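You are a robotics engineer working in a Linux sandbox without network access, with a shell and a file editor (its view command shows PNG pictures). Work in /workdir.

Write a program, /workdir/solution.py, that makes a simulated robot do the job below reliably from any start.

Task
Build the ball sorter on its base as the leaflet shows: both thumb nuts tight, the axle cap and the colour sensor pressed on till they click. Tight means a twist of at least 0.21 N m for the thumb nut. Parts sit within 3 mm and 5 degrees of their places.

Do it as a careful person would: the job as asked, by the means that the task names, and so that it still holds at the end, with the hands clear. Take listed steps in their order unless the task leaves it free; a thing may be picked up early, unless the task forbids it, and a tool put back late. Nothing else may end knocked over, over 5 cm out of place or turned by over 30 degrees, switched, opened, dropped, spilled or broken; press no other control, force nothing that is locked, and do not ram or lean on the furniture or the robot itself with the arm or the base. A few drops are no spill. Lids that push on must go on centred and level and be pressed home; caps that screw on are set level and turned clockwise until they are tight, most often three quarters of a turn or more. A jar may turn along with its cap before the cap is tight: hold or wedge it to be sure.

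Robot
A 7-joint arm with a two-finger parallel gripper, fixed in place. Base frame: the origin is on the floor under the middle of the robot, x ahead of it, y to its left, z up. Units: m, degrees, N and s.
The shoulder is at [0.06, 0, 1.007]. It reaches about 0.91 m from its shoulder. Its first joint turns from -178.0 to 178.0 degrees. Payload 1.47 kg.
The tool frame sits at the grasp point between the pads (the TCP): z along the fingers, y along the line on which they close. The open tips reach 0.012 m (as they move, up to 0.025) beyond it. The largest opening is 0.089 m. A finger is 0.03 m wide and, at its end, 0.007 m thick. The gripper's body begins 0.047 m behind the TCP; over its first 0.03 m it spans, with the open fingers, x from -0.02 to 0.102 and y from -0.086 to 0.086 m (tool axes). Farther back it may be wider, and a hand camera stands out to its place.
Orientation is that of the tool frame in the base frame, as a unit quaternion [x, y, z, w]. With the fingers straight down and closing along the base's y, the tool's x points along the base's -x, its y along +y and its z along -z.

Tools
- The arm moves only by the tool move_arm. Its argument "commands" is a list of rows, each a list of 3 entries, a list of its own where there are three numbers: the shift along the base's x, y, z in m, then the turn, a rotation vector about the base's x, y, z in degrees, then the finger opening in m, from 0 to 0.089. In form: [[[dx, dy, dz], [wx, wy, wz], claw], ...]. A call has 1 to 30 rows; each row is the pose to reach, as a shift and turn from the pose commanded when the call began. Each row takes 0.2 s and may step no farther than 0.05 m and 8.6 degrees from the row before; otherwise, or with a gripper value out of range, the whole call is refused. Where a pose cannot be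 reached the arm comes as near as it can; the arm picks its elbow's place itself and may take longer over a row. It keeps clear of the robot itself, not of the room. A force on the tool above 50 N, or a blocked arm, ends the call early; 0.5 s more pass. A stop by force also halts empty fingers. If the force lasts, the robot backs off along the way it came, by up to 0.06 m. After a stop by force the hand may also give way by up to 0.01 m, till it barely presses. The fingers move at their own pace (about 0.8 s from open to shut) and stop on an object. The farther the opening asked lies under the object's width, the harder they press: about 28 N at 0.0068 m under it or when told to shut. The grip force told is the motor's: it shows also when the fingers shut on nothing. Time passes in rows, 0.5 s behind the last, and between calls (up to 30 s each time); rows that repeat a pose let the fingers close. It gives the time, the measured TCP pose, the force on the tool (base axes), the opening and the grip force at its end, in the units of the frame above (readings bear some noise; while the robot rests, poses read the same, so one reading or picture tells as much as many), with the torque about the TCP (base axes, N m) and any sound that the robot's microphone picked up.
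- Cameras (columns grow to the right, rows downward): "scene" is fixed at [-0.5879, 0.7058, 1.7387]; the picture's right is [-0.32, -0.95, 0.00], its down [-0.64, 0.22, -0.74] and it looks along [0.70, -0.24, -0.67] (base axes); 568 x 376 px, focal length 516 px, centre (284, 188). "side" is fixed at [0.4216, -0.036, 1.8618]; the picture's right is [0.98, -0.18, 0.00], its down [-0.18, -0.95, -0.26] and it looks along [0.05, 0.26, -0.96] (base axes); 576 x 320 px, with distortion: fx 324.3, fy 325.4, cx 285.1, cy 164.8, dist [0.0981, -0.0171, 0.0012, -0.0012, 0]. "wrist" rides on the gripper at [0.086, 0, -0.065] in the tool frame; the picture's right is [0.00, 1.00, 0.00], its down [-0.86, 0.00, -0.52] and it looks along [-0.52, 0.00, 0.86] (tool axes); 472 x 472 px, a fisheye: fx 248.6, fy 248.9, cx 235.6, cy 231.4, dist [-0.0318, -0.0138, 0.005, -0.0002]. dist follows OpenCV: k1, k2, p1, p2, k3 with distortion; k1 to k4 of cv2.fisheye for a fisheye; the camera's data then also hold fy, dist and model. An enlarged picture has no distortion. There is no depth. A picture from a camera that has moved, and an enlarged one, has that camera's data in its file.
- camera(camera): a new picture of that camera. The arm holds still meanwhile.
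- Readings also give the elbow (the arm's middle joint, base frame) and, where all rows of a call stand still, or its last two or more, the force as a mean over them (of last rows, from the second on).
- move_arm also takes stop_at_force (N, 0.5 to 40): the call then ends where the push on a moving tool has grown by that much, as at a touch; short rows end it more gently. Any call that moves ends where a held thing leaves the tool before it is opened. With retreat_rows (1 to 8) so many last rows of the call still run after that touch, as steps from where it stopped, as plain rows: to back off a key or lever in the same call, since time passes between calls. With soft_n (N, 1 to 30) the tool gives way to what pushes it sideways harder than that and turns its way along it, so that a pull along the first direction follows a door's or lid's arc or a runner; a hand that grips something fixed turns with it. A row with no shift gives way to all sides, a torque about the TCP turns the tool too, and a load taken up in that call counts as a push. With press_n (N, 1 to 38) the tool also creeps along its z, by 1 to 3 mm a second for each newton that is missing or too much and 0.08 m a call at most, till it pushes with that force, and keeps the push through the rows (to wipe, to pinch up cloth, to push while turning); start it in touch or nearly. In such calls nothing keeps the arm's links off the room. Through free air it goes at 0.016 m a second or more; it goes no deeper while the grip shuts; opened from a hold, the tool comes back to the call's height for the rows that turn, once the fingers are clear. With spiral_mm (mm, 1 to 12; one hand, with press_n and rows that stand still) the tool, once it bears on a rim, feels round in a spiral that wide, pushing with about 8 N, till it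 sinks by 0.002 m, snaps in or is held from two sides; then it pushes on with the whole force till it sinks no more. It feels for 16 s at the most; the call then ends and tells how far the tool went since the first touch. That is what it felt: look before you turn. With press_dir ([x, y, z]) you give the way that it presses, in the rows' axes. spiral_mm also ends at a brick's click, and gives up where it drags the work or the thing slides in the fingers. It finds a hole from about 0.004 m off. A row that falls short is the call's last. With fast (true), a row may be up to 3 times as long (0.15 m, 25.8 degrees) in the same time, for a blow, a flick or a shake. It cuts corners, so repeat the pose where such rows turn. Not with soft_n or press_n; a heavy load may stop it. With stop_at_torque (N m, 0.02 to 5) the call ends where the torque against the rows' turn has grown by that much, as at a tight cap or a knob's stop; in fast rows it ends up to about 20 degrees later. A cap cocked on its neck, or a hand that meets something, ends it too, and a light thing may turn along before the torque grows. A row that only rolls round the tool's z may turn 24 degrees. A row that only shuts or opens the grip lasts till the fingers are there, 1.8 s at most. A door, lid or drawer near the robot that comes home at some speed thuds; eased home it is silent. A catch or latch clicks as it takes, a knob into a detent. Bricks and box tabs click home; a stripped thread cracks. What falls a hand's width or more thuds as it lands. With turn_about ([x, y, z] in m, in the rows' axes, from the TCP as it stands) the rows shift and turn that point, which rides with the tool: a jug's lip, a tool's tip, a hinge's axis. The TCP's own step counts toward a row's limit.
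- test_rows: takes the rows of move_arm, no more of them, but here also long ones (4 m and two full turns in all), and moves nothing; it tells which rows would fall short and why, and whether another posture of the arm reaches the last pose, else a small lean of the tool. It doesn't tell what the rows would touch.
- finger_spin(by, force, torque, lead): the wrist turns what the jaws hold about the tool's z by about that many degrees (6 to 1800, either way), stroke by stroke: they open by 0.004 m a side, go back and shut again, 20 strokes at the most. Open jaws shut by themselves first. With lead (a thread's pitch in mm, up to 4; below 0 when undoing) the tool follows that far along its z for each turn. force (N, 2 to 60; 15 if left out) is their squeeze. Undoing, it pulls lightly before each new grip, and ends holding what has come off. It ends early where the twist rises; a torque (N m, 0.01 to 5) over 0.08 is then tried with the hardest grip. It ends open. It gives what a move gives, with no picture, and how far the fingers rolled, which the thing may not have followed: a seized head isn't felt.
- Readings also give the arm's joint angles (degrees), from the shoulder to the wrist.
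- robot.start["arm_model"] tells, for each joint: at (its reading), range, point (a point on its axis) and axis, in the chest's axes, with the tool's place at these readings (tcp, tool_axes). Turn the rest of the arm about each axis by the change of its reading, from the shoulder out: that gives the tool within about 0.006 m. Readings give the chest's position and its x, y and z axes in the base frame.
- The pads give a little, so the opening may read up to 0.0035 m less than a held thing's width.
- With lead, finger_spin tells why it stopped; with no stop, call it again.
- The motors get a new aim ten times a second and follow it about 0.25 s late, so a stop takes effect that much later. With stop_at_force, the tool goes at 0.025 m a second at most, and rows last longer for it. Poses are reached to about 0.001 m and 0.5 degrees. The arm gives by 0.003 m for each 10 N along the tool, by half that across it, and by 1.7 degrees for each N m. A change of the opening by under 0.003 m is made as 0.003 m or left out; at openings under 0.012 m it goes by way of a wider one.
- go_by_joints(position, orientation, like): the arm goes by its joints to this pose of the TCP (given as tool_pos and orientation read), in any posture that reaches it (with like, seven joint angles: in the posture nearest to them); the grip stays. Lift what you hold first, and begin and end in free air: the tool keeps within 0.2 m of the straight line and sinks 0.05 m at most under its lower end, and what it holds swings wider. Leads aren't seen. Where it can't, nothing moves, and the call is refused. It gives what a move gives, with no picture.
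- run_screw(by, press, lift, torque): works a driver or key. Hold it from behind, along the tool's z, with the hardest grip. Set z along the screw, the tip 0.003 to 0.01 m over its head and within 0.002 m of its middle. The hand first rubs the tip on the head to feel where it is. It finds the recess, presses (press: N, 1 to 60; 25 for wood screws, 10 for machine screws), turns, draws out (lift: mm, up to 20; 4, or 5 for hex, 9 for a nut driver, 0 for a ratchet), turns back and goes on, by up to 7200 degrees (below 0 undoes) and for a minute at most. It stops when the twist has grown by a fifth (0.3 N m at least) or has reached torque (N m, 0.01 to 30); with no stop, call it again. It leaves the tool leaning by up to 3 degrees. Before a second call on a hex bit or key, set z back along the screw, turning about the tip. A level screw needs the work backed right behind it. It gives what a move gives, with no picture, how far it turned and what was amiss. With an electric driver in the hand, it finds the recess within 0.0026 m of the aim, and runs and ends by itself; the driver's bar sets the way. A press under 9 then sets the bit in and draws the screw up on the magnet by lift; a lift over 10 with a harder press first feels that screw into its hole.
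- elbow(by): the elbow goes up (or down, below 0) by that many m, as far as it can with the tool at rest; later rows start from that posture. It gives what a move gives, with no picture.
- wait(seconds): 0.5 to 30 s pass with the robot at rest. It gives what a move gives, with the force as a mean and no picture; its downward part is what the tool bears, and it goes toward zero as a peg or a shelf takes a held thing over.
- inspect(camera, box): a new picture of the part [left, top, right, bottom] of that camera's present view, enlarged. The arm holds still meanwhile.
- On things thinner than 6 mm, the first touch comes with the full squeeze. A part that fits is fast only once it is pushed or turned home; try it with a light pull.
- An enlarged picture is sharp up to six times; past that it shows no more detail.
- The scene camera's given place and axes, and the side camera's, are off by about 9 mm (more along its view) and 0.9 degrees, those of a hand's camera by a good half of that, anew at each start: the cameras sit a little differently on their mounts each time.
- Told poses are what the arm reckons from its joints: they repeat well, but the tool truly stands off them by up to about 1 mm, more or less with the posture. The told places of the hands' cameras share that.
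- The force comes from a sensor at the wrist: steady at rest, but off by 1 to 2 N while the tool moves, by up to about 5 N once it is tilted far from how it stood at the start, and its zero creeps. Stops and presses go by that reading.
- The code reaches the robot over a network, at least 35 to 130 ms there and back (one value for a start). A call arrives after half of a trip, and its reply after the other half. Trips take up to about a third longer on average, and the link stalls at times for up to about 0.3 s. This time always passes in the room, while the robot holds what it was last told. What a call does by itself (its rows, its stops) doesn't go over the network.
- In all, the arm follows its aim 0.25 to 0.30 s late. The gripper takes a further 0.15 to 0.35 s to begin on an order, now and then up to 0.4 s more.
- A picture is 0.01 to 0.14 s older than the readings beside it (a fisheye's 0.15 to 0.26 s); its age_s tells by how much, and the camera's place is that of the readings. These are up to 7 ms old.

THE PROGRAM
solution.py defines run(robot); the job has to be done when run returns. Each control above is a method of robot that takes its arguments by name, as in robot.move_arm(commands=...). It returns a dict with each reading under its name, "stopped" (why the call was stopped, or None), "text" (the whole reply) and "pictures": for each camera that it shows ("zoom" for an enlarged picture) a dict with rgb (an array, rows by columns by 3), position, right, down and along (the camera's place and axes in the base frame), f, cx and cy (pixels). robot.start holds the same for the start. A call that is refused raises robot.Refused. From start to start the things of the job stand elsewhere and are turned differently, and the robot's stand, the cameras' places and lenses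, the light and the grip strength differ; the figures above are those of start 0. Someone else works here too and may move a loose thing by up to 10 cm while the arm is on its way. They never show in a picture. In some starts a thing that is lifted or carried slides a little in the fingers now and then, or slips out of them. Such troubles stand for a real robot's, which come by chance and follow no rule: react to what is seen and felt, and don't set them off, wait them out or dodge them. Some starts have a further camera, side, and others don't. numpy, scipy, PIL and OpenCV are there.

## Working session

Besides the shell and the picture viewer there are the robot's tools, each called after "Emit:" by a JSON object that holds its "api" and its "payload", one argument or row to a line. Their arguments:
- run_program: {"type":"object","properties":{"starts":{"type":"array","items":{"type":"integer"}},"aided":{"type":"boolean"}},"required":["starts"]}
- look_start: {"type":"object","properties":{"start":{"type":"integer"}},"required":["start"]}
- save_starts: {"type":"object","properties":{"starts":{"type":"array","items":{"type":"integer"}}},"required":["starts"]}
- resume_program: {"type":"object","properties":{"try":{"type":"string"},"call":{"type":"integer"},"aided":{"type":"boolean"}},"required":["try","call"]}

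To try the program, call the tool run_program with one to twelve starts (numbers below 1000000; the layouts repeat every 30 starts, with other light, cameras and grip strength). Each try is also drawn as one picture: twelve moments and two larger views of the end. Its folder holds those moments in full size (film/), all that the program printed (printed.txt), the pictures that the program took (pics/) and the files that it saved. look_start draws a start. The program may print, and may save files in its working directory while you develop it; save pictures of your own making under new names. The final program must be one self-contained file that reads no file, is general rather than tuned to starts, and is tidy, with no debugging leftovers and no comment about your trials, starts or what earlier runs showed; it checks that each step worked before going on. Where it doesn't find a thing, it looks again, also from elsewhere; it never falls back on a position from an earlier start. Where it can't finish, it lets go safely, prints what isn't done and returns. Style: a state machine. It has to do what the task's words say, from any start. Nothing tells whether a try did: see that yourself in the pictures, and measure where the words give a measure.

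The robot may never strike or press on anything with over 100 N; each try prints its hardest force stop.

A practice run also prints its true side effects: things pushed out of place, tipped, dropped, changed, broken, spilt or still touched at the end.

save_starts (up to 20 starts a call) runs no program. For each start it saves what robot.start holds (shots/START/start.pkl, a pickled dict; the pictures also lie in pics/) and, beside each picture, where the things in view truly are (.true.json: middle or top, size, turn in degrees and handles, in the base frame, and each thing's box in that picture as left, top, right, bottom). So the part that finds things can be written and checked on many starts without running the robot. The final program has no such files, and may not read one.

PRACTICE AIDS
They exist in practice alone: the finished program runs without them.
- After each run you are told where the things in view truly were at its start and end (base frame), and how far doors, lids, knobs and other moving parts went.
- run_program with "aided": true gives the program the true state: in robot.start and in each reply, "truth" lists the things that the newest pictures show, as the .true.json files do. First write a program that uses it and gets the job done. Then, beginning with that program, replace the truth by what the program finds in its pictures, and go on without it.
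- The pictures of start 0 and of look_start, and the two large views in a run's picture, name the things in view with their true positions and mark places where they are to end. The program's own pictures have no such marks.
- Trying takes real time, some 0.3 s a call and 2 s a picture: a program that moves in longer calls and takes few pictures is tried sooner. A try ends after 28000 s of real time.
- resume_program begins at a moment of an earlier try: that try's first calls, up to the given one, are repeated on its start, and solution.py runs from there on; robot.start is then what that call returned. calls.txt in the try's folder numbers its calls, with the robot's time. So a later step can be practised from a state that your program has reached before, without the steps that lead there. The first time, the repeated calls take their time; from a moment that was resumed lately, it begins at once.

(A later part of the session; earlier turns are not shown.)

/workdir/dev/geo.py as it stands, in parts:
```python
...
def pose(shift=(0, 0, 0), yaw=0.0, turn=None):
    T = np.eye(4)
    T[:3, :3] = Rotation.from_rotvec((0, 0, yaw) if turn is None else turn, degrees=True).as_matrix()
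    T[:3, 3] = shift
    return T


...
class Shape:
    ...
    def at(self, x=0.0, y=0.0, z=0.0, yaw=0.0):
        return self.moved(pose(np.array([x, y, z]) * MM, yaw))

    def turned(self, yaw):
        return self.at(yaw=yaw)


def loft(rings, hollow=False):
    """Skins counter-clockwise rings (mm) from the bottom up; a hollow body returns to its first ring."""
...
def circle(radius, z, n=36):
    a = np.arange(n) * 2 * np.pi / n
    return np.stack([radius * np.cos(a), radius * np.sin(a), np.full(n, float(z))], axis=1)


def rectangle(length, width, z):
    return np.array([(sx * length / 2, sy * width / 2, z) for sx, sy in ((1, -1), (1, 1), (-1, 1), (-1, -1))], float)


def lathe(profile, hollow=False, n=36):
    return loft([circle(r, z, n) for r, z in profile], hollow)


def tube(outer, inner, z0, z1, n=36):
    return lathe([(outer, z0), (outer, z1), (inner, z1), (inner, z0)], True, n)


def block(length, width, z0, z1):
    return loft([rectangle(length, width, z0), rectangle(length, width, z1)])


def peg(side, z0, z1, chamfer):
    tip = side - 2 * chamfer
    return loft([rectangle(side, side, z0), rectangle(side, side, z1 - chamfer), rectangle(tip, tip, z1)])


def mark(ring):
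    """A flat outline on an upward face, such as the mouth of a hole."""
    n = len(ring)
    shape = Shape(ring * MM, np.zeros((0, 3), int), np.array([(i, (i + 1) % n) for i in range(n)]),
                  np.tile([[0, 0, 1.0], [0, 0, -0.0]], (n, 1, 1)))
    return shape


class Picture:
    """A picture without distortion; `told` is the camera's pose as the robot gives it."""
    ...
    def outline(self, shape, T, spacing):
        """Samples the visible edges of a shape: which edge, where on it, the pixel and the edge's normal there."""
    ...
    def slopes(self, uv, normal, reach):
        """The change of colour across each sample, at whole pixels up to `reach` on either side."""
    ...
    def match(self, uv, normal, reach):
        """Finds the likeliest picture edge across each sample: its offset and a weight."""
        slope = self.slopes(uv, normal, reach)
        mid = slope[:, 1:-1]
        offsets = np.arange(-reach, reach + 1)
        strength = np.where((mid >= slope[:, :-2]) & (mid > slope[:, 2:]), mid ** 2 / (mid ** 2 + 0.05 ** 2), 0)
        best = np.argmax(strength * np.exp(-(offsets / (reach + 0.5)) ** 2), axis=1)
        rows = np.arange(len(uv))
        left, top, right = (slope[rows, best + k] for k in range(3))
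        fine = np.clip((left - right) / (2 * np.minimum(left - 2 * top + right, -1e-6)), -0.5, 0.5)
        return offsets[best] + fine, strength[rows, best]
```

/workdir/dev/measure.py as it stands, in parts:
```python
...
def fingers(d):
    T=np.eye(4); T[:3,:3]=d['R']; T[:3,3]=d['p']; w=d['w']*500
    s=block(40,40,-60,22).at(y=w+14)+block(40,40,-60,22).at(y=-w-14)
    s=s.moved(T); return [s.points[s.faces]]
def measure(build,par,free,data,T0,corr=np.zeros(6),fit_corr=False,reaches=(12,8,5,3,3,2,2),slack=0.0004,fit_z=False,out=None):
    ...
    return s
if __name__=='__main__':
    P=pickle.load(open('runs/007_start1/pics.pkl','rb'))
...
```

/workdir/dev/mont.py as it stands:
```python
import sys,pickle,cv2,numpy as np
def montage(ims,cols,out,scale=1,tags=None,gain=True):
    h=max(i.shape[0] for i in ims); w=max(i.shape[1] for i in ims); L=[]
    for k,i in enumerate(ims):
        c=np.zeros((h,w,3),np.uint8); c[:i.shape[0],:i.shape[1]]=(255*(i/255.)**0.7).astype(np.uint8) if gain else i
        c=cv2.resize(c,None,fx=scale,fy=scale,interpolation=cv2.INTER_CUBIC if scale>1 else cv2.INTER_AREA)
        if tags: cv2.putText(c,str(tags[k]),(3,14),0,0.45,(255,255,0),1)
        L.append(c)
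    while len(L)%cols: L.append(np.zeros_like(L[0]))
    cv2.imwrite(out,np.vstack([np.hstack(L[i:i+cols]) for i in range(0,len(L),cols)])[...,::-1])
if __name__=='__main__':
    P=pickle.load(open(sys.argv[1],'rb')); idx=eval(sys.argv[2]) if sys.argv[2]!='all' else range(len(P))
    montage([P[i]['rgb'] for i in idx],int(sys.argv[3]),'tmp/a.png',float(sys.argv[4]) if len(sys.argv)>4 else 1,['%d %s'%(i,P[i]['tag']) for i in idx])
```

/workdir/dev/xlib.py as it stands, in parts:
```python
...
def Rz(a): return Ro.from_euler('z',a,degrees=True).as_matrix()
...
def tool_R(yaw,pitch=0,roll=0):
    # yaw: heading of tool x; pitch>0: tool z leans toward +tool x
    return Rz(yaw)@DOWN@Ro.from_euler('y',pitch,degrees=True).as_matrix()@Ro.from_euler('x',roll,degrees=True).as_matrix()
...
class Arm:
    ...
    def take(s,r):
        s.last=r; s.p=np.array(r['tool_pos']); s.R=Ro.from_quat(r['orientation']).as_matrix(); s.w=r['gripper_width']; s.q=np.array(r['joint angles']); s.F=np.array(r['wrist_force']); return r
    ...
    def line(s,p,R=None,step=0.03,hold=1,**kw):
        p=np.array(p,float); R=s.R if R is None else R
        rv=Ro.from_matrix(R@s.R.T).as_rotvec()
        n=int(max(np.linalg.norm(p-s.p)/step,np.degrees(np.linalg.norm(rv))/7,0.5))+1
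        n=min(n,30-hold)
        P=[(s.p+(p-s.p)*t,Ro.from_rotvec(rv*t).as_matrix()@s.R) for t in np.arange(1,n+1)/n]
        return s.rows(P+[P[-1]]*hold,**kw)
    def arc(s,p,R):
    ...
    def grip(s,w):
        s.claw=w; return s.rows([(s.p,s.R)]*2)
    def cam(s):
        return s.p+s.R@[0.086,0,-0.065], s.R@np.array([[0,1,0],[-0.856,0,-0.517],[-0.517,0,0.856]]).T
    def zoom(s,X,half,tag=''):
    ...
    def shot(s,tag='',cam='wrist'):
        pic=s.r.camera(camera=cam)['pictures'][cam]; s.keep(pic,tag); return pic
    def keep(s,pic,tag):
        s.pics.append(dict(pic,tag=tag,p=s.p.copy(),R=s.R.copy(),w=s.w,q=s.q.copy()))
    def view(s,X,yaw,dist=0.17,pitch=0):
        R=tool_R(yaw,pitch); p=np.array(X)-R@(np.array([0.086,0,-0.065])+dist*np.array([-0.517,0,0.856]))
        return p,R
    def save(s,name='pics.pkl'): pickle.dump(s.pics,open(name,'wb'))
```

View /workdir/tmp/a.png

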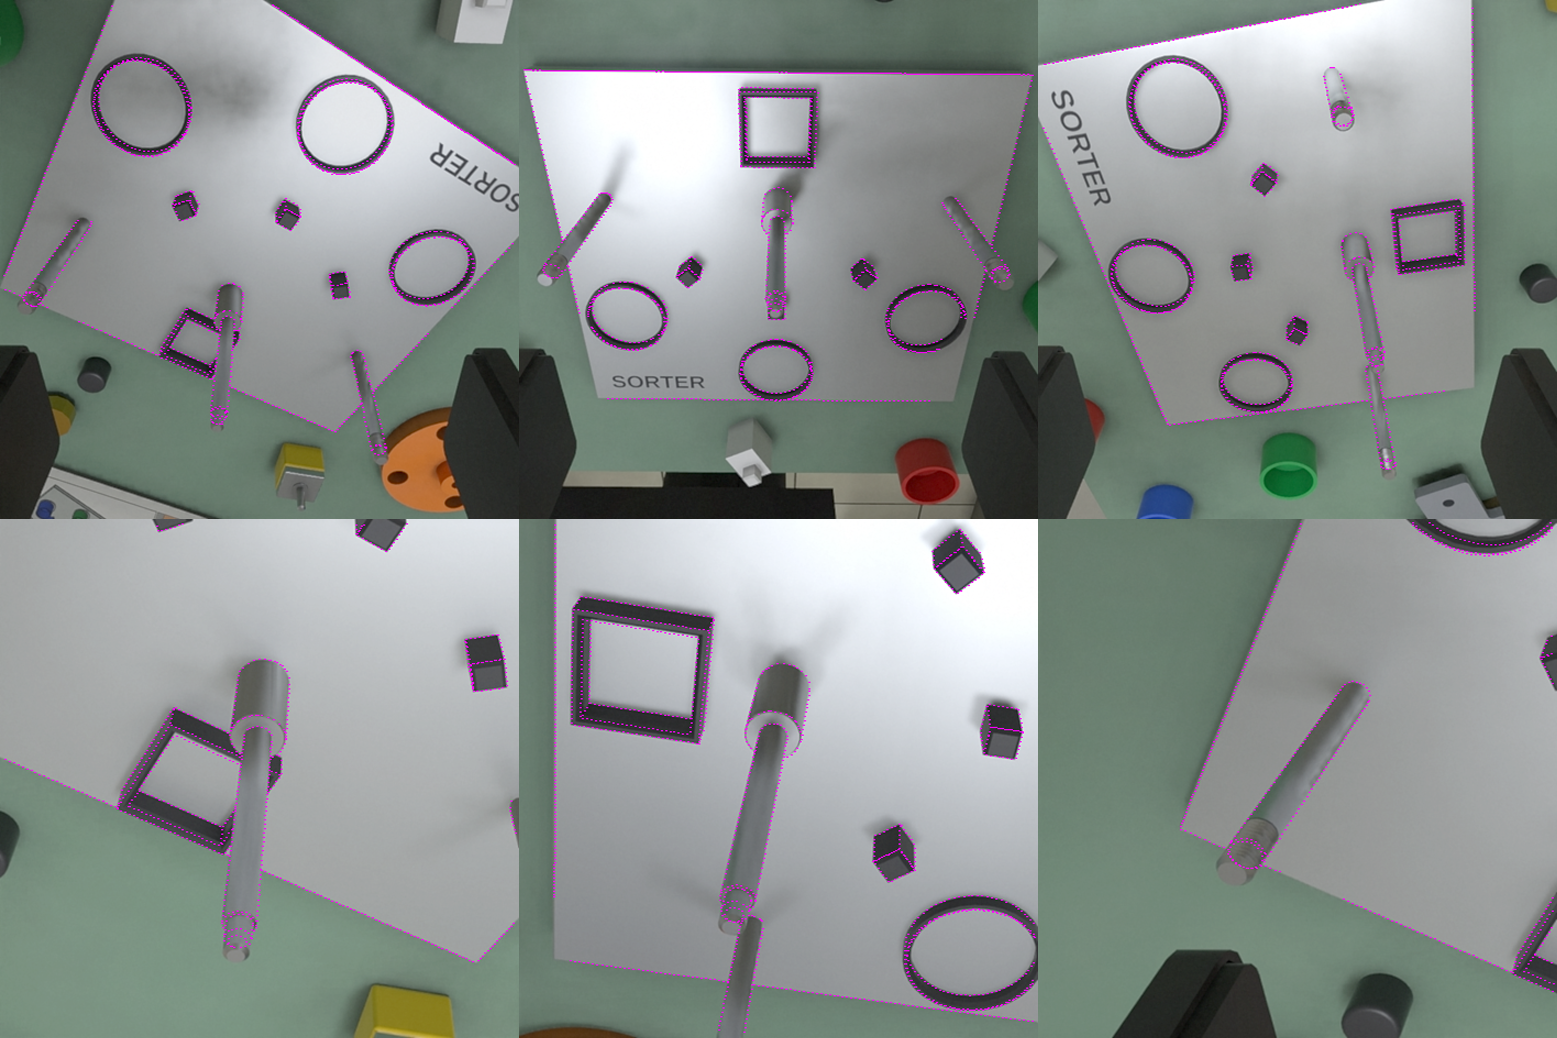

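```bash
cd /workdir; cat > dev/x4.py <<'EOF'
def run(robot):
    a=Arm(robot)
    r=a.take(robot.go_by_joints(position=[0.45,0,1.05],orientation=list(Ro.from_matrix(tool_R(0)).as_quat()),like=[0,-10,0,110,0,80,0]))
    B=np.array([0.516,-0.0706,0.748])
    V=[(-150,-25,0.30,[0,0,0.03]),(-150,15,0.36,[-.04,0,0]),(-90,-25,0.3,[-.03,0,0.02]),(-90,25,0.36,[-.04,0,0]),(0,25,0.36,[-.04,0,0]),(0,0,0.42,[-.04,0,0]),(90,-25,0.3,[-.03,0,0.02]),(90,25,0.36,[-.04,0,0]),(150,-25,0.30,[0,0,0.03]),(150,0,0.42,[-0.04,0,0])]
    for yaw,pitch,d,o in V:
        p,R=a.view(B+o,yaw,d,pitch); p[2]=max(p[2],0.895); a.arc(p,R); a.line(p,R,hold=2); a.zoom(B+[-0.04,0,0],0.15,'base %d %d'%(yaw,pitch))
        for t,X,h in (('axle',[0,0,.09],.03),('pocket',[0.035,0,.01],.04),('ring',[-.11,0,0],.05),('rodL',[0,0.1,.075],.03),('rodR',[0,-0.1,.075],.03)):
            c,C=a.cam(); dd=C.T@(B+X-c)
            if np.abs(dd[:2]/dd[2]).max()<0.6 and dd[1]/dd[2]<0.35 and pitch!=0: a.zoom(B+X,h,t)
    sc=robot.start['pictures']['scene']
    def sz(tag,half=0.13,back=0.06):
        X=a.p-a.R[:,2]*back-sc['position']; z=X@sc['along']; u=X@sc['right']/z*sc['f']+sc['cx']; v=X@sc['down']/z*sc['f']+sc['cy']; h=half/z*sc['f']
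        a.keep(robot.inspect(camera='scene',box=[int(u-h*1.5),int(v-h),int(u+h*1.5),int(v+h)])['pictures']['zoom'],tag)
    p=np.array([0.36,-0.26,1.10]); v=p-sc['position']; v/=np.linalg.norm(v)
    y=np.cross([0,0,1],v); y/=np.linalg.norm(y); z=np.cross(y,v); z*=-np.sign(z[2]); 
    R=np.stack([np.cross(y,z),y,z],1); a.arc(p,R); print(a.p-p,a.q)
    for w in (0.089,0.06,0.04,0.024,0.0):
        a.grip(w); sz('front %.3f'%a.w,0.075,0.03); a.shot('w %.3f'%a.w); a.zoom(a.p,0.05,'fingers')
    sz('front',0.17,0.12)
    R2=R@Rz(90); a.arc(p,R2); print(a.p-p,a.q); sz('side',0.075,0.03); sz('side',0.17,0.12); a.grip(0.089); sz('side',0.075,0.03)
    a.save()
EOF
cat dev/xlib.py dev/x4.py > solution.py
```

```text
(no output)
```

Emit:
{"api": "run_program", "payload": {
  "starts": [1]
}}

```text
start 1: the program crashed; ended at 65 s after 92 calls; force stops 0; side effects: none; picture: runs/009_start1/film.png
truly, at the start (base frame, m): motor middle [0.635, 0.057, 0.763], turned 108.0 degrees; small gear middle [0.373, 0.368, 0.75], turned 2.0 degrees; large gear middle [0.432, 0.305, 0.761], turned -175.0 degrees; chute middle [0.375, 0.132, 0.769], turned -40.0 degrees; catch cup middle [0.288, -0.188, 0.754], turned 46.0 degrees; chute middle [0.622, 0.409, 0.769], turned 61.0 degrees; catch cup middle [0.442, -0.254, 0.754], turned -65.0 degrees; chute middle [0.728, 0.194, 0.769], turned -176.0 degrees; catch cup middle [0.328, -0.299, 0.754], turned 29.0 degrees; pillar middle [0.695, 0.361, 0.771], turned -160.0 degrees; pillar middle [0.46, 0.186, 0.771], turned -44.0 degrees; deck plate middle [0.603, -0.399, 0.765], turned -71.0 degrees; pocket disc middle [0.571, 0.158, 0.754], turned -90.0 degrees; feed tube middle [0.353, -0.454, 0.763],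 turned -152.0 degrees; hopper middle [0.581, 0.317, 0.761], turned 128.0 degrees; sensor bracket middle [0.313, -0.051, 0.76], turned -151.0 degrees
truly, at the end (base frame, m): motor middle [0.635, 0.057, 0.763], turned 108.0 degrees; small gear middle [0.373, 0.368, 0.75], turned 2.0 degrees; large gear middle [0.432, 0.305, 0.761], turned -175.0 degrees; chute middle [0.375, 0.132, 0.769], turned -40.0 degrees; catch cup middle [0.288, -0.188, 0.754], turned 46.0 degrees; chute middle [0.622, 0.409, 0.769], turned 61.0 degrees; catch cup middle [0.442, -0.254, 0.754], turned -65.0 degrees; chute middle [0.728, 0.194, 0.769], turned -176.0 degrees; catch cup middle [0.328, -0.299, 0.754], turned 29.0 degrees; pillar middle [0.695, 0.361, 0.771], turned -160.0 degrees; pillar middle [0.46, 0.186, 0.771], turned -44.0 degrees; deck plate middle [0.603, -0.399, 0.765], turned -71.0 degrees; pocket disc middle [0.571, 0.158, 0.754], turned -90.0 degrees; feed tube middle [0.353, -0.454, 0.763], turned -152.0 degrees; hopper middle [0.581, 0.317, 0.761], turned 128.0 degrees; sensor bracket middle [0.313, -0.051, 0.76], turned -151.0 degrees
[ 0.0004 -0.0004 -0.0007] [-34.    0.4  16.5 102.3 -37.7 106.2 125.8]
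Traceback (most recent call last):
  File "solution.py", line 87, in run
    sz('front',0.17,0.12)
    ~~^^^^^^^^^^^^^^^^^^^
  File "solution.py", line 81, in sz
    a.keep(robot.inspect(camera='scene',box=[int(u-h*1.5),int(v-h),int(u+h*1.5),int(v+h)])['pictures']['zoom'],tag)
           ~~~~~~~~~~~~~^^^^^^^^^^^^^^^^^^^^^^^^^^^^^^^^^^^^^^^^^^^^^^^^^^^^^^^^^^^^^^^^^^
Refused: -19 is not a number from 0 to 376
```

```bash
cd /workdir; d=$(ls -d runs/* | tail -1); echo $d; python3 -c "
import pickle,sys,numpy as np,cv2
sys.path.insert(0,'dev')
from mont import montage
P=pickle.load(open('$d/pics.pkl','rb'))
print([(i,p['tag']) for i,p in enumerate(P)])
ims=[]
for p in P:
    if p['tag'] in ('front 0.089','front 0.024','front 0.000','front','side') :
        R=p['R']; ax=R[:,1] if p['tag'].startswith('front') else R[:,0]
        side=0.17 if p['f']<1200 else 0.085
        res=side*2/520; g=(np.arange(520)+.5)*res-side; U,V=np.meshgrid(g,g-side*0.7)
        X=p['p']+U[...,None]*ax+V[...,None]*R[:,2]-p['position']; z=X@p['along']
        im=cv2.remap(p['rgb'],(X@p['right']/z*p['f']+p['cx']-.5).astype('f4'),(X@p['down']/z*p['f']+p['cy']-.5).astype('f4'),cv2.INTER_CUBIC)
        for k in range(-30,31):
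            for q,o in ((int((k*.01+side)/res),0),(int((k*.01+side*1.7)/res),1)):
                if 0<=q<520 and (side<.1 or k%5==0):
                    c=(255,0,0) if k==0 else (0,0,255) if k%5==0 else (120,120,220)
                    if o: im[q,::4]=c
                    else: im[::4,q]=c
        ims.append(im)
montage(ims,3,'tmp/a.png',1)"
```

```text
runs/009_start1Traceback (most recent call last):
  File "<string>", line 5, in <module>
    P=pickle.load(open('runs/009_start1/pics.pkl','rb'))
                  ~~~~^^^^^^^^^^^^^^^^^^^^^^^^^^^^^^^^^
FileNotFoundError: [Errno 2] No such file or directory: 'runs/009_start1/pics.pkl'
```

View /workdir/tmp/a.png

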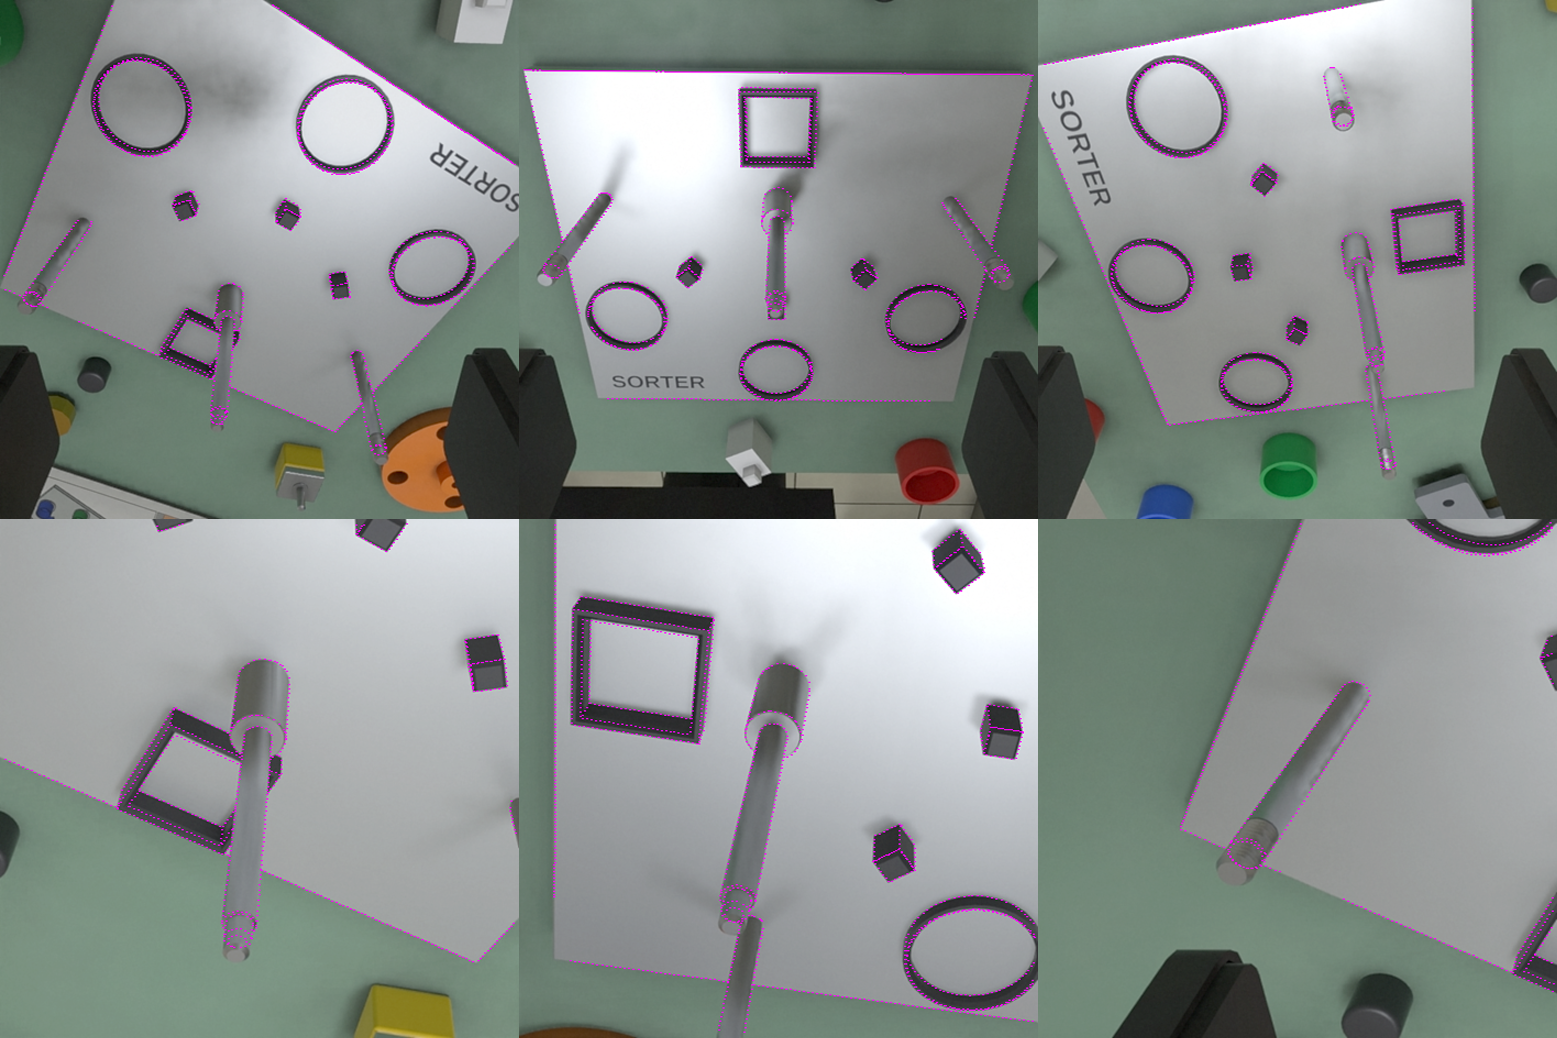

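```bash
cd /workdir; sed -i 's/box=\[int(u-h\*1.5),int(v-h),int(u+h\*1.5),int(v+h)\]/box=[max(0,int(u-h*1.5)),max(0,int(v-h)),min(567,int(u+h*1.5)),min(375,int(v+h))]/; s/p=np.array(\[0.36,-0.26,1.10\])/p=np.array([0.34,-0.28,1.02])/' dev/x4.py; cat dev/xlib.py dev/x4.py > solution.py
cat > tmp/g.py <<'EOF'
import pickle,sys,numpy as np,cv2
sys.path.insert(0,'dev')
from mont import montage
P=pickle.load(open(sys.argv[1]+'/pics.pkl','rb'))
print(len(P),[(i,p['tag']) for i,p in enumerate(P) if i>38 or 'base' in p['tag']])
ims=[]
for p in P:
    if p['tag'] in ('front 0.089','front 0.024','front 0.000','front','side') :
        R=p['R']; ax=R[:,1] if p['tag'].startswith('front') else R[:,0]
        side=0.17 if p['f']<1200 else 0.085
        res=side*2/500; g=(np.arange(500)+.5)*res-side; U,V=np.meshgrid(g,g-side*0.7)
        X=p['p']+U[...,None]*ax+V[...,None]*R[:,2]-p['position']; z=X@p['along']
        im=cv2.remap(p['rgb'],(X@p['right']/z*p['f']+p['cx']-.5).astype('f4'),(X@p['down']/z*p['f']+p['cy']-.5).astype('f4'),cv2.INTER_CUBIC)
        for k in range(-30,31):
            for q,o in ((int((k*.01+side)/res),0),(int((k*.01+side*1.7)/res),1)):
                if 0<=q<500 and (side<.1 or k%5==0):
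                    c=(255,0,0) if k==0 else (0,0,255) if k%5==0 else (120,120,220)
                    if o: im[q,::4]=c
                    else: im[::4,q]=c
        ims.append(im)
montage(ims[:6],3,'tmp/a.png',1)
EOF
```

```text
(no output)
```

Emit:
{"api": "run_program", "payload": {
  "starts": [1]
}}

```text
start 1: the program ran to its end; ended at 76 s after 98 calls; force stops 0; side effects: none; picture: runs/010_start1/film.png
truly, at the start (base frame, m): motor middle [0.635, 0.057, 0.763], turned 108.0 degrees; small gear middle [0.373, 0.368, 0.75], turned 2.0 degrees; large gear middle [0.432, 0.305, 0.761], turned -175.0 degrees; chute middle [0.375, 0.132, 0.769], turned -40.0 degrees; catch cup middle [0.288, -0.188, 0.754], turned 46.0 degrees; chute middle [0.622, 0.409, 0.769], turned 61.0 degrees; catch cup middle [0.442, -0.254, 0.754], turned -65.0 degrees; chute middle [0.728, 0.194, 0.769], turned -176.0 degrees; catch cup middle [0.328, -0.299, 0.754], turned 29.0 degrees; pillar middle [0.695, 0.361, 0.771], turned -160.0 degrees; pillar middle [0.46, 0.186, 0.771], turned -44.0 degrees; deck plate middle [0.603, -0.399, 0.765], turned -71.0 degrees; pocket disc middle [0.571, 0.158, 0.754], turned -90.0 degrees; feed tube middle [0.353, -0.454, 0.763], turned -152.0 degrees; hopper middle [0.581, 0.317, 0.761], turned 128.0 degrees; sensor bracket middle [0.313, -0.051, 0.76], turned -151.0 degrees
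truly, at the end (base frame, m): motor middle [0.635, 0.057, 0.763], turned 108.0 degrees; small gear middle [0.373, 0.368, 0.75], turned 2.0 degrees; large gear middle [0.432, 0.305, 0.761], turned -175.0 degrees; chute middle [0.375, 0.132, 0.769], turned -40.0 degrees; catch cup middle [0.288, -0.188, 0.754], turned 46.0 degrees; chute middle [0.622, 0.409, 0.769], turned 61.0 degrees; catch cup middle [0.442, -0.254, 0.754], turned -65.0 degrees; chute middle [0.728, 0.194, 0.769], turned -176.0 degrees; catch cup middle [0.328, -0.299, 0.754], turned 29.0 degrees; pillar middle [0.695, 0.361, 0.771], turned -160.0 degrees; pillar middle [0.46, 0.186, 0.771], turned -44.0 degrees; deck plate middle [0.603, -0.399, 0.765], turned -71.0 degrees; pocket disc middle [0.571, 0.158, 0.754], turned -90.0 degrees; feed tube middle [0.353, -0.454, 0.763], turned -152.0 degrees; hopper middle [0.581, 0.317, 0.761], turned 128.0 degrees; sensor bracket middle [0.313, -0.051, 0.76], turned -151.0 degrees
[3.e-04 3.e-04 1.e-04] [-32.5   2.7  12.7 114.2 -41.3  97.5 132.8]
[ 0.0006 -0.0005 -0.0002] [ -33.2    3.2   13.3  113.6  -41.2   98.  -137.1]
```

```bash
cd /workdir; d=$(ls -d runs/* | tail -1); echo $d; python3 tmp/g.py $d
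```

```text
runs/010_start1
67 [(0, 'base -150 -25'), (6, 'base -150 15'), (12, 'base -90 -25'), (18, 'base -90 25'), (23, 'base 0 25'), (29, 'base 0 0'), (30, 'base 90 -25'), (36, 'base 90 25'), (39, 'ring'), (40, 'rodL'), (41, 'base 150 -25'), (42, 'axle'), (43, 'pocket'), (44, 'ring'), (45, 'rodL'), (46, 'rodR'), (47, 'base 150 0'), (48, 'front 0.089'), (49, 'w 0.089'), (50, 'fingers'), (51, 'front 0.060'), (52, 'w 0.060'), (53, 'fingers'), (54, 'front 0.040'), (55, 'w 0.040'), (56, 'fingers'), (57, 'front 0.024'), (58, 'w 0.024'), (59, 'fingers'), (60, 'front 0.000'), (61, 'w 0.000'), (62, 'fingers'), (63, 'front'), (64, 'side'), (65, 'side'), (66, 'side')]
```

View /workdir/tmp/a.png

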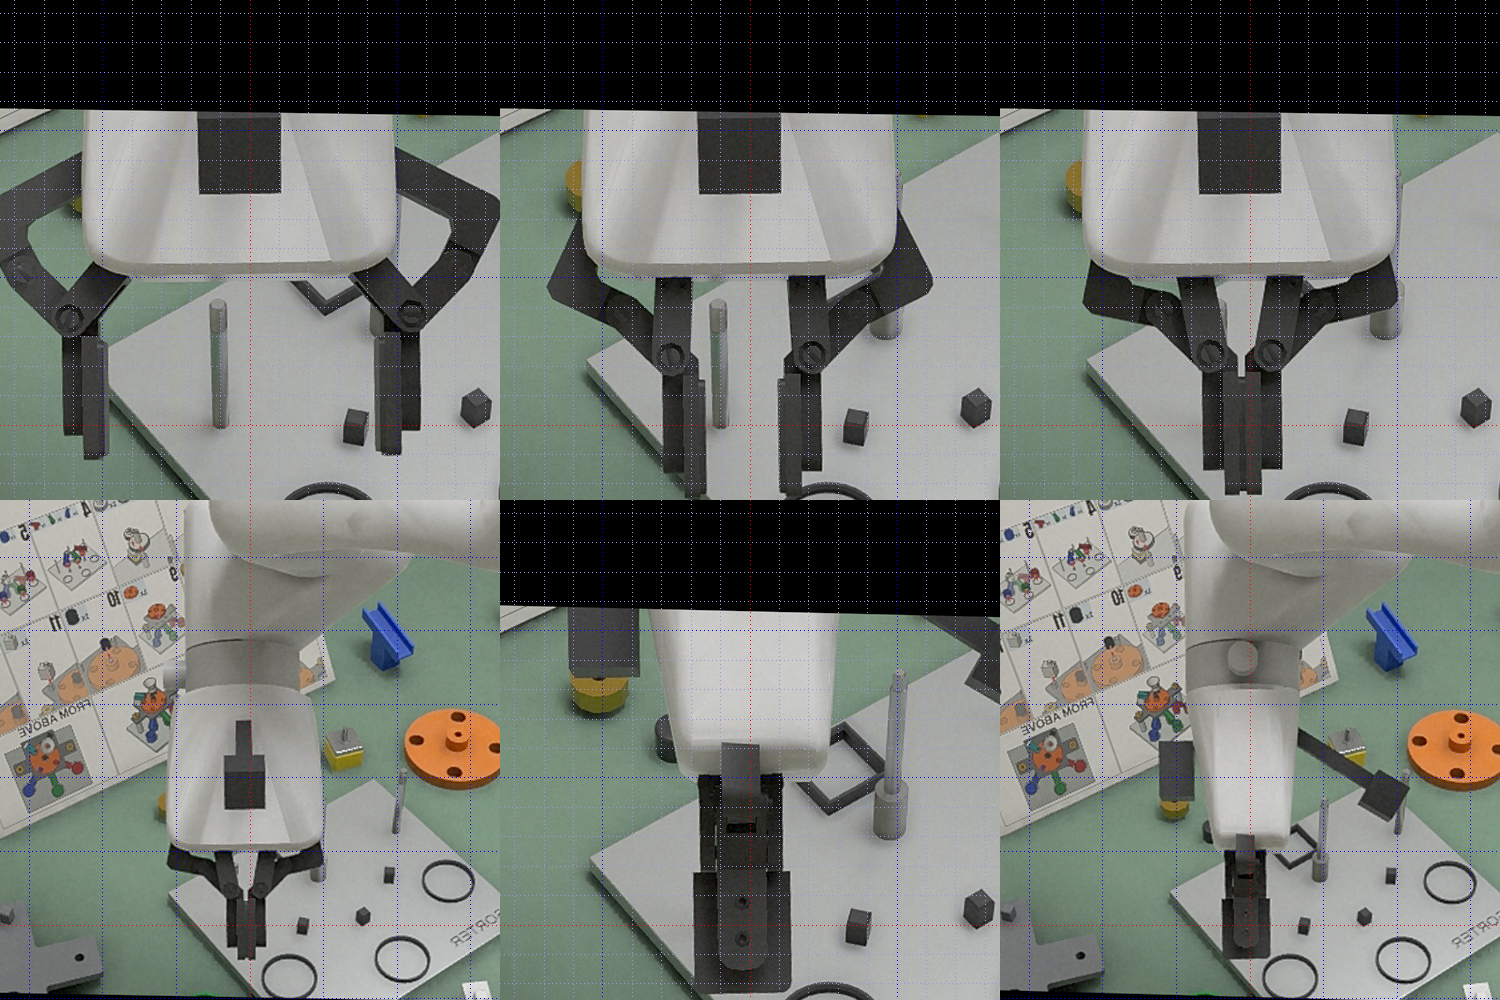

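```bash
cd /workdir; python3 - <<'EOF'
s=open('dev/geo.py').read()
s=s.replace('''        return offsets[best] + fine, strength[rows, best]
''','''        offset, weight = offsets[best] + fine, strength[rows, best]
        if reach <= 4:
            gap = (uv + offset[:, None] * normal)[:, None] - uv[None]
            across = np.abs(np.sum(gap * normal[None], axis=2))
            rival = (np.sum(gap ** 2, axis=2) - across ** 2 < 9) & (np.abs(normal @ normal.T) > 0.9)
            weight[(rival & (across < np.abs(offset)[:, None] - 0.6)).any(1)] = 0
        return offset, weight
''')
open('dev/geo.py','w').write(s)
s=open('dev/measure.py').read()
s=s[:s.index("if __name__")]
s=s.replace("s=block(40,40,-60,22).at(y=w+14)+block(40,40,-60,22).at(y=-w-14)","s=block(36,40,-60,15).at(y=w+18)+block(36,40,-60,15).at(y=-w-18)+block(54,110,-62,-47)")
open('dev/measure.py','w').write(s)
EOF
cat > tmp/m1.py <<'EOF'
import sys; sys.path.insert(0,'dev')
from measure import *
P=pickle.load(open('runs/010_start1/pics.pkl','rb'))[:48]
par=dict(bw=256,b0=155,b1=70,bt=8,ro=25.5,ri=23,rh=5,rr=125,ang=50,ps=10,ph=14,pc=1,pr=68,mo=39,mi=33,mh=8,my=42,a0=8,h0=29,a1=4,h1=100,a2=3,h2=110,rod=4,rodh=86,rx=98)
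T0=pose([0.516,-0.0706,0.748],-90.3)
B=[p for p in P if 'base' in p['tag']]
ims,corr,T=measure(base,par,['bw','b0','b1','rr','pr','my'],B,T0,np.array([.002,.002,-.002,1,-.2,-.15]),fit_corr=True,fit_z=True,reaches=(12,12,8,8,5,4,3))
ims,corr,T=measure(base,par,list(par),P,T,corr,fit_corr=True,fit_z=True,reaches=(4,4,4,4,4,4,3,3,3,2,2))
pickle.dump(corr,open('tmp/corr1.pkl','wb'))
montage([ims[i] for i in(1,2,3,4,13,14,15,16)],4,'tmp/a.png',0.9)
EOF
time python3 tmp/m1.py
```

```text
bw=256.21(0.15) b0=155.17(0.10) b1=69.92(0.07) rr=125.47(0.08) pr=68.24(0.09) my=42.83(0.08)
  pos [ 0.5161 -0.0704  0.75  ] yaw -90.06 rms 0.28 slack 0.25 ('corr', array([ 2.25 ,  5.674, -5.739,  1.033, -0.117, -0.295]), array([0.25, 0.28, 0.35, 0.03, 0.04, 0.05]))
bw=253.64(0.58) b0=153.55(0.35) b1=69.18(0.16) bt=9.77(0.13) ro=25.26(0.06) ri=22.62(0.05) rh=5.03(0.04) rr=124.31(0.29) ang=50.01(0.02) ps=9.84(0.04) ph=14.95(0.07) pc=1.14(0.04) pr=67.67(0.16) mo=38.97(0.09) mi=32.81(0.08) mh=7.69(0.05) my=41.23(0.10) a0=8.01(0.02) h0=28.47(0.09) a1=3.98(0.01) h1=98.57(0.25) a2=2.99(0.02) h2=108.15(0.27) rod=3.94(0.01) rodh=84.66(0.21) rx=97.47(0.22)
  pos [ 0.5158 -0.0704  0.7509] yaw -90.08 rms 0.22 slack 0.15 ('corr', array([ 2.314,  5.763, -3.125,  1.   , -0.117, -0.273]), array([0.09, 0.13, 0.7 , 0.01, 0.01, 0.02]))
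real	0m45.893s
user	1m12.576s
sys	0m2.644s
```

View /workdir/tmp/a.png

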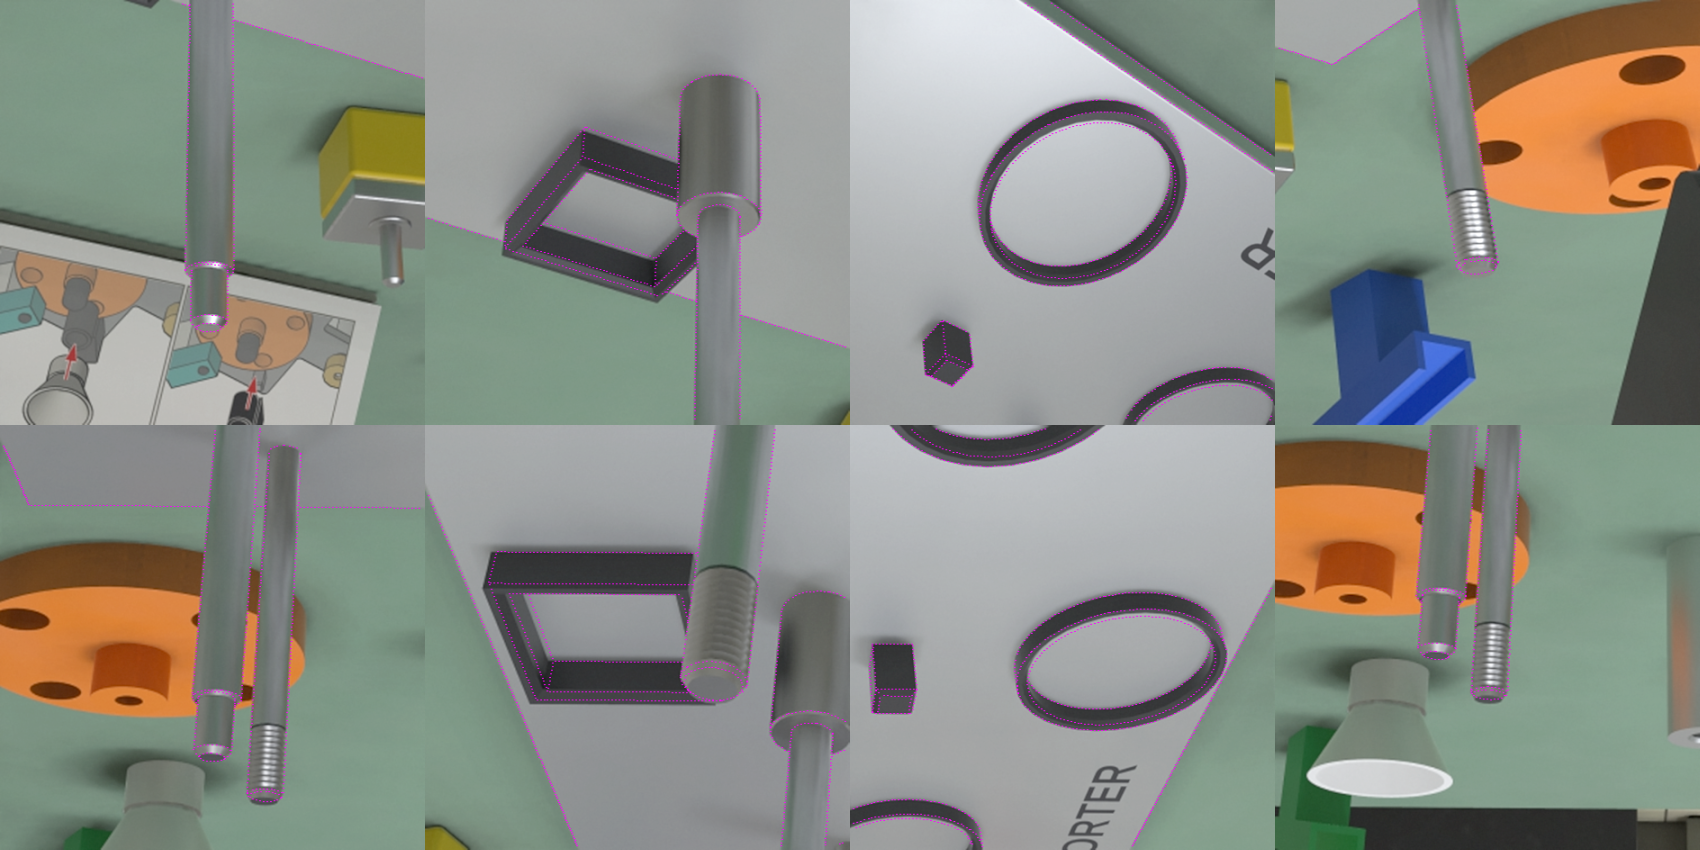

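```bash
cd /workdir; cat > tmp/m2.py <<'EOF'
import sys; sys.path.insert(0,'dev')
from measure import *
P=pickle.load(open('runs/007_start1/pics.pkl','rb'))
corr=np.array([.0023,.00575,-.0045,1.0,-.117,-.275])
def sel(n): return [p for p in P if p['tag'].startswith(n)]
def gear(ro,ri,N,z0,z1,ph=0):
    a=(np.arange(N)[:,None]+np.array([-.33,-.13,.13,.33]))*2*np.pi/N+np.radians(ph); r=np.tile([ri,ro,ro,ri],(N,1))
    xy=np.stack([(r*np.cos(a)).ravel(),(r*np.sin(a)).ravel()],1)
    return loft([np.c_[xy,np.full(4*N,z0)],np.c_[xy,np.full(4*N,z1)],circle(3,z1,4*N),circle(3,z0,4*N)],True)
def chute(p):
    def U(x,z):
        w,i,h,t=p['w']/2,p['wi']/2,p['h'],p['t']; c,s=np.cos(np.radians(p['sl'])),np.sin(np.radians(p['sl']))
        return np.array([(x*c+v*s+p['x0'],y,p['z0']-x*s+v*c) for y,v in((-i,h),(-w,h),(-w,0),(w,0),(w,h),(i,h),(i,t),(-i,t))])[[1,2,3,4,5,6,7,0]]
    top=rectangle(p['pl'],p['w']-.02,p['z0']+1); top[:,2]-=top[:,0]*np.tan(np.radians(p['sl']))
    return loft([U(-p['L']/2,0),U(p['L']/2,0)])+loft([rectangle(p['pl'],p['w']-.02,0),top])
def deck(p):
    e,w,b,f,h=p['ex'],p['wx'],p['by'],p['fy'],p['ey']
    o=[(w,-f),(w,-h),(e,-h),(e,h),(w,h),(w,b),(-w,b),(-w,h),(-e,h),(-e,-h),(-w,-h),(-w,-f)]
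    s=loft([np.c_[o,np.zeros(12)],np.c_[o,np.full(12,p['t'])]])+mark(circle(p['r0'],p['t']))
    for k in(-1,0,1): s=s+mark(circle(p['r1'],p['t'])).at(y=-p['hr']).turned(k*p['ang'])
    for k in(-1,1): s=s+mark(circle(p['r2'],p['t'])).at(x=k*p['rx'])+peg(p['ps'],p['t'],p['ph'],1.2).at(y=p['pr']).turned(k*p['pa'])
    return s
def disc(p):
    s=lathe([(p['R'],0),(p['R'],p['t']),(p['hub'],p['t']),(p['hub'],p['h']),(p['b'],p['h']),(p['b'],0)],True,72)
    for k in range(4): s=s+mark(circle(p['r'],p['t'])).at(x=p['pr']).turned(90*k)
    return s
J={
'motor':(lambda p:block(p['s'],p['s'],0,p['h'])+lathe([(p['r'],p['h']),(p['r'],p['H']-.7),(p['r']-.7,p['H'])],n=24)+mark(circle(p['b'],p['h']+.5)),dict(s=32,h=30,r=3,H=46,b=6),[0.635,0.057,.74],108),
'sgear':(lambda p:lathe([(p['R'],0),(p['R'],p['t']),(p['hub'],p['t']),(p['hub'],p['h']-1),(p['hub']-1,p['h']),(p['b'],p['h']),(p['b'],0)],True),dict(R=15,t=10,hub=7,h=20,b=3.3),[0.373,0.368,.74],2),
'lgear':(lambda p:lathe([(p['R'],0),(p['R'],p['t']),(p['hub'],p['t']),(p['hub'],p['h']-1),(p['hub']-1,p['h']),(p['b'],p['h']),(p['b'],0)],True),dict(R=27,t=8,hub=8,h=42,b=4.3),[0.432,0.305,.74],-175),
'chute':(chute,dict(w=24,wi=16,h=14,t=4,sl=12,x0=0,z0=38,L=66,pl=24),[0.375,0.132,.74],-40),
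'pillar':(lambda p:lathe([(p['R'],0),(p['R'],p['h']),(p['b'],p['h']),(p['b']-1.2,p['h']-1.2),(p['b']-1.2,0)],True),dict(R=12,h=62,b=5.7),[0.46,0.186,.74],0),
'disc':(disc,dict(R=54,t=14,hub=12,h=28,b=4.4,r=8,pr=42),[0.571,0.158,.74],-90),
'hopper':(lambda p:lathe([(p['r'],0),(p['r'],p['t']),(p['R'],p['h']),(p['Ri'],p['h']),(p['b'],p['t2']),(p['b'],0)],True),dict(r=15.5,t=16,R=28,Ri=25,h=42,b=9,t2=16),[0.581,0.317,.74],0),
'bracket':(lambda p:block(p['l'],p['w'],0,p['h'])+peg(p['s'],p['h'],p['H'],1.2).at(x=p['x']),dict(l=29,w=22,h=32,s=10,H=40,x=5),[0.313,-0.051,.74],-151),
'cup':(lambda p:lathe([(p['R'],0),(p['R'],p['h']),(p['r'],p['h']),(p['r'],p['t'])]),dict(R=22,h=28,r=19,t=3),[0.288,-0.188,.74],0),
'sensor':(lambda p:block(p['l'],p['w'],0,p['h'])+mark(circle(p['r'],p['h'])).at(x=p['x']),dict(l=45,w=20,h=18,r=5,x=13),[0.384,-0.346,.74],0),
'feed':(lambda p:block(p['l'],p['w'],0,p['h']).at(x=p['x'])+tube(p['R'],p['r'],p['z0'],p['H']).at(x=p['tx']),dict(l=29,w=22,h=30,x=-14,R=12,r=9,z0=16,H=46,tx=16.5),[0.353,-0.454,.74],-152),
'nut':(lambda p:tube(p['R'],p['r'],0,p['h'],12),dict(R=15,r=4.3,h=12),[0.441,-0.433,.74],0),
'cap':(lambda p:lathe([(p['R'],0),(p['R'],p['h']-1),(p['R']-1,p['h'])]),dict(R=10,h=16),[0.624,-0.113,.74],0),
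'deck':(deck,dict(ex=116,wx=62,by=82,fy=62,ey=22,t=8,r0=9,r1=8,hr=42,ang=50,r2=4.6,rx=98,ps=10,ph=23,pr=76,pa=35),[0.603-0.0095,-0.399-.003,.754],-71),
}
out=[]
for n in sys.argv[1:] or J:
    b,par,X,yaw=J[n]; print(n)
    D=sel(n); pics=[Picture(d,pose(corr[:3],turn=corr[3:])) for d in D]; sh=b(par); best=[]
    yaws={'sensor':range(0,360,10),'nut':range(0,30,5),'disc':range(0,90,10)}.get(n,[yaw,yaw+180] if n in('chute','bracket','feed','deck') else [yaw])
    rng=np.arange(-.006,.0061,.002) if n in('sensor','nut','cap') else [0]
    for y in yaws:
      for dx in rng:
       for dy in rng:
        T=pose(np.array(X)+[dx,dy,0],y); sc=0
        for p in pics[:2]:
            e,t,uv,nr=p.outline(sh,T,12); sc+=np.minimum(p.slopes(uv,nr,6).max(1),.15).mean()
        best.append((sc,y,dx,dy))
    _,y,dx,dy=max(best)
    ims,_,T=measure(b,par,list(par),D,pose(np.array(X)+[dx,dy,0],y),corr,reaches=(20,16,12,12,8,8,6,4,4,4,3,3,2),slack=.0003)
    out+=ims[:2] if len(sys.argv)==1 and n in('chute','feed') else ims[:1] if len(sys.argv)==1 else ims
montage(out,4,'tmp/a.png',0.8)
EOF
time python3 tmp/m2.py
```

```text
motor
s=30.23(0.05) h=26.43(0.30) r=2.87(0.05) H=44.84(0.29) b=6.01(0.04)
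  pos [0.6359 0.0564 0.74  ] yaw 107.42 rms 0.24 slack 0.14 
sgear
R=16.17(0.02) t=9.03(0.14) hub=7.51(0.01) h=19.02(0.13) b=3.33(0.02)
  pos [0.3737 0.3673 0.74  ] yaw 1.74 rms 0.18 slack 0.12 
lgear
R=26.13(0.04) t=8.64(0.26) hub=8.01(0.02) h=40.37(0.23) b=4.32(0.02)
  pos [0.4326 0.3042 0.74  ] yaw -172.15 rms 0.19 slack 0.15 
chute
w=24.03(0.04) wi=17.88(0.05) h=12.47(0.10) t=2.88(0.12) sl=13.50(0.07) x0=-1.17(0.08) z0=36.93(0.20) L=68.70(0.11) pl=24.10(0.10)
  pos [0.3764 0.1319 0.74  ] yaw -39.68 rms 0.14 slack 0.13 
pillar
R=12.04(0.02) h=60.41(0.26) b=5.74(0.02)
  pos [0.4611 0.1861 0.74  ] yaw 4.52 rms 0.16 slack 0.17 
disc
R=54.00(0.05) t=13.47(0.14) hub=11.96(0.04) h=27.34(0.16) b=4.21(0.06) r=8.30(0.02) pr=41.93(0.05)
  pos [0.5715 0.1577 0.74  ] yaw 44.44 rms 0.13 slack 0.30 
hopper
r=15.65(0.09) t=16.00(3.00) R=28.00(0.03) Ri=24.70(0.03) h=41.40(0.18) b=8.86(0.03) t2=15.50(0.20)
  pos [0.5822 0.3158 0.74  ] yaw -0.30 rms 0.17 slack 0.20 
bracket
l=28.99(0.04) w=22.04(0.03) h=29.84(0.06) s=10.01(0.03) H=39.77(0.07) x=5.49(0.03)
  pos [ 0.3134 -0.0504  0.74  ] yaw -151.29 rms 0.13 slack 0.26 
cup
R=22.04(0.02) h=27.05(0.06) r=18.94(0.02) t=3.18(0.08)
  pos [ 0.2892 -0.1881  0.74  ] yaw 0.63 rms 0.19 slack 0.15 
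sensor
l=46.12(0.39) w=17.61(0.10) h=18.23(0.26) r=4.95(0.04) x=12.09(0.20)
  pos [ 0.3749 -0.3454  0.74  ] yaw -107.97 rms 0.20 slack 0.33 
feed
l=28.94(0.06) w=21.94(0.04) h=29.69(0.11) x=-13.94(2.08) R=11.95(0.02) r=8.68(0.02) z0=16.80(0.14) H=45.59(0.10) tx=16.43(2.08)
  pos [ 0.3532 -0.4541  0.74  ] yaw -151.77 rms 0.14 slack 0.22 
nut
R=14.36(0.07) r=5.83(0.08) h=9.81(0.29)
  pos [ 0.4467 -0.44    0.74  ] yaw 13.56 rms 0.34 slack 0.10 
cap
R=9.84(0.02) h=16.61(0.10)
  pos [ 0.6271 -0.1198  0.74  ] yaw -3.96 rms 0.25 slack 0.33 
deck
ex=116.05(0.15) wx=62.11(0.10) by=82.09(0.14) fy=62.09(0.13) ey=22.14(0.07) t=6.88(0.22) r0=8.59(0.14) r1=8.09(0.08) hr=41.99(0.12) ang=50.02(0.19) r2=4.37(0.14) rx=97.99(0.21) ps=10.07(0.19) ph=21.87(0.34) pr=76.02(0.16) pa=34.99(0.11)
  pos [ 0.5941 -0.4023  0.754 ] yaw -70.99 rms 0.18 slack 0.19 
real	0m15.708s
user	0m26.472s
sys	0m0.682s
```

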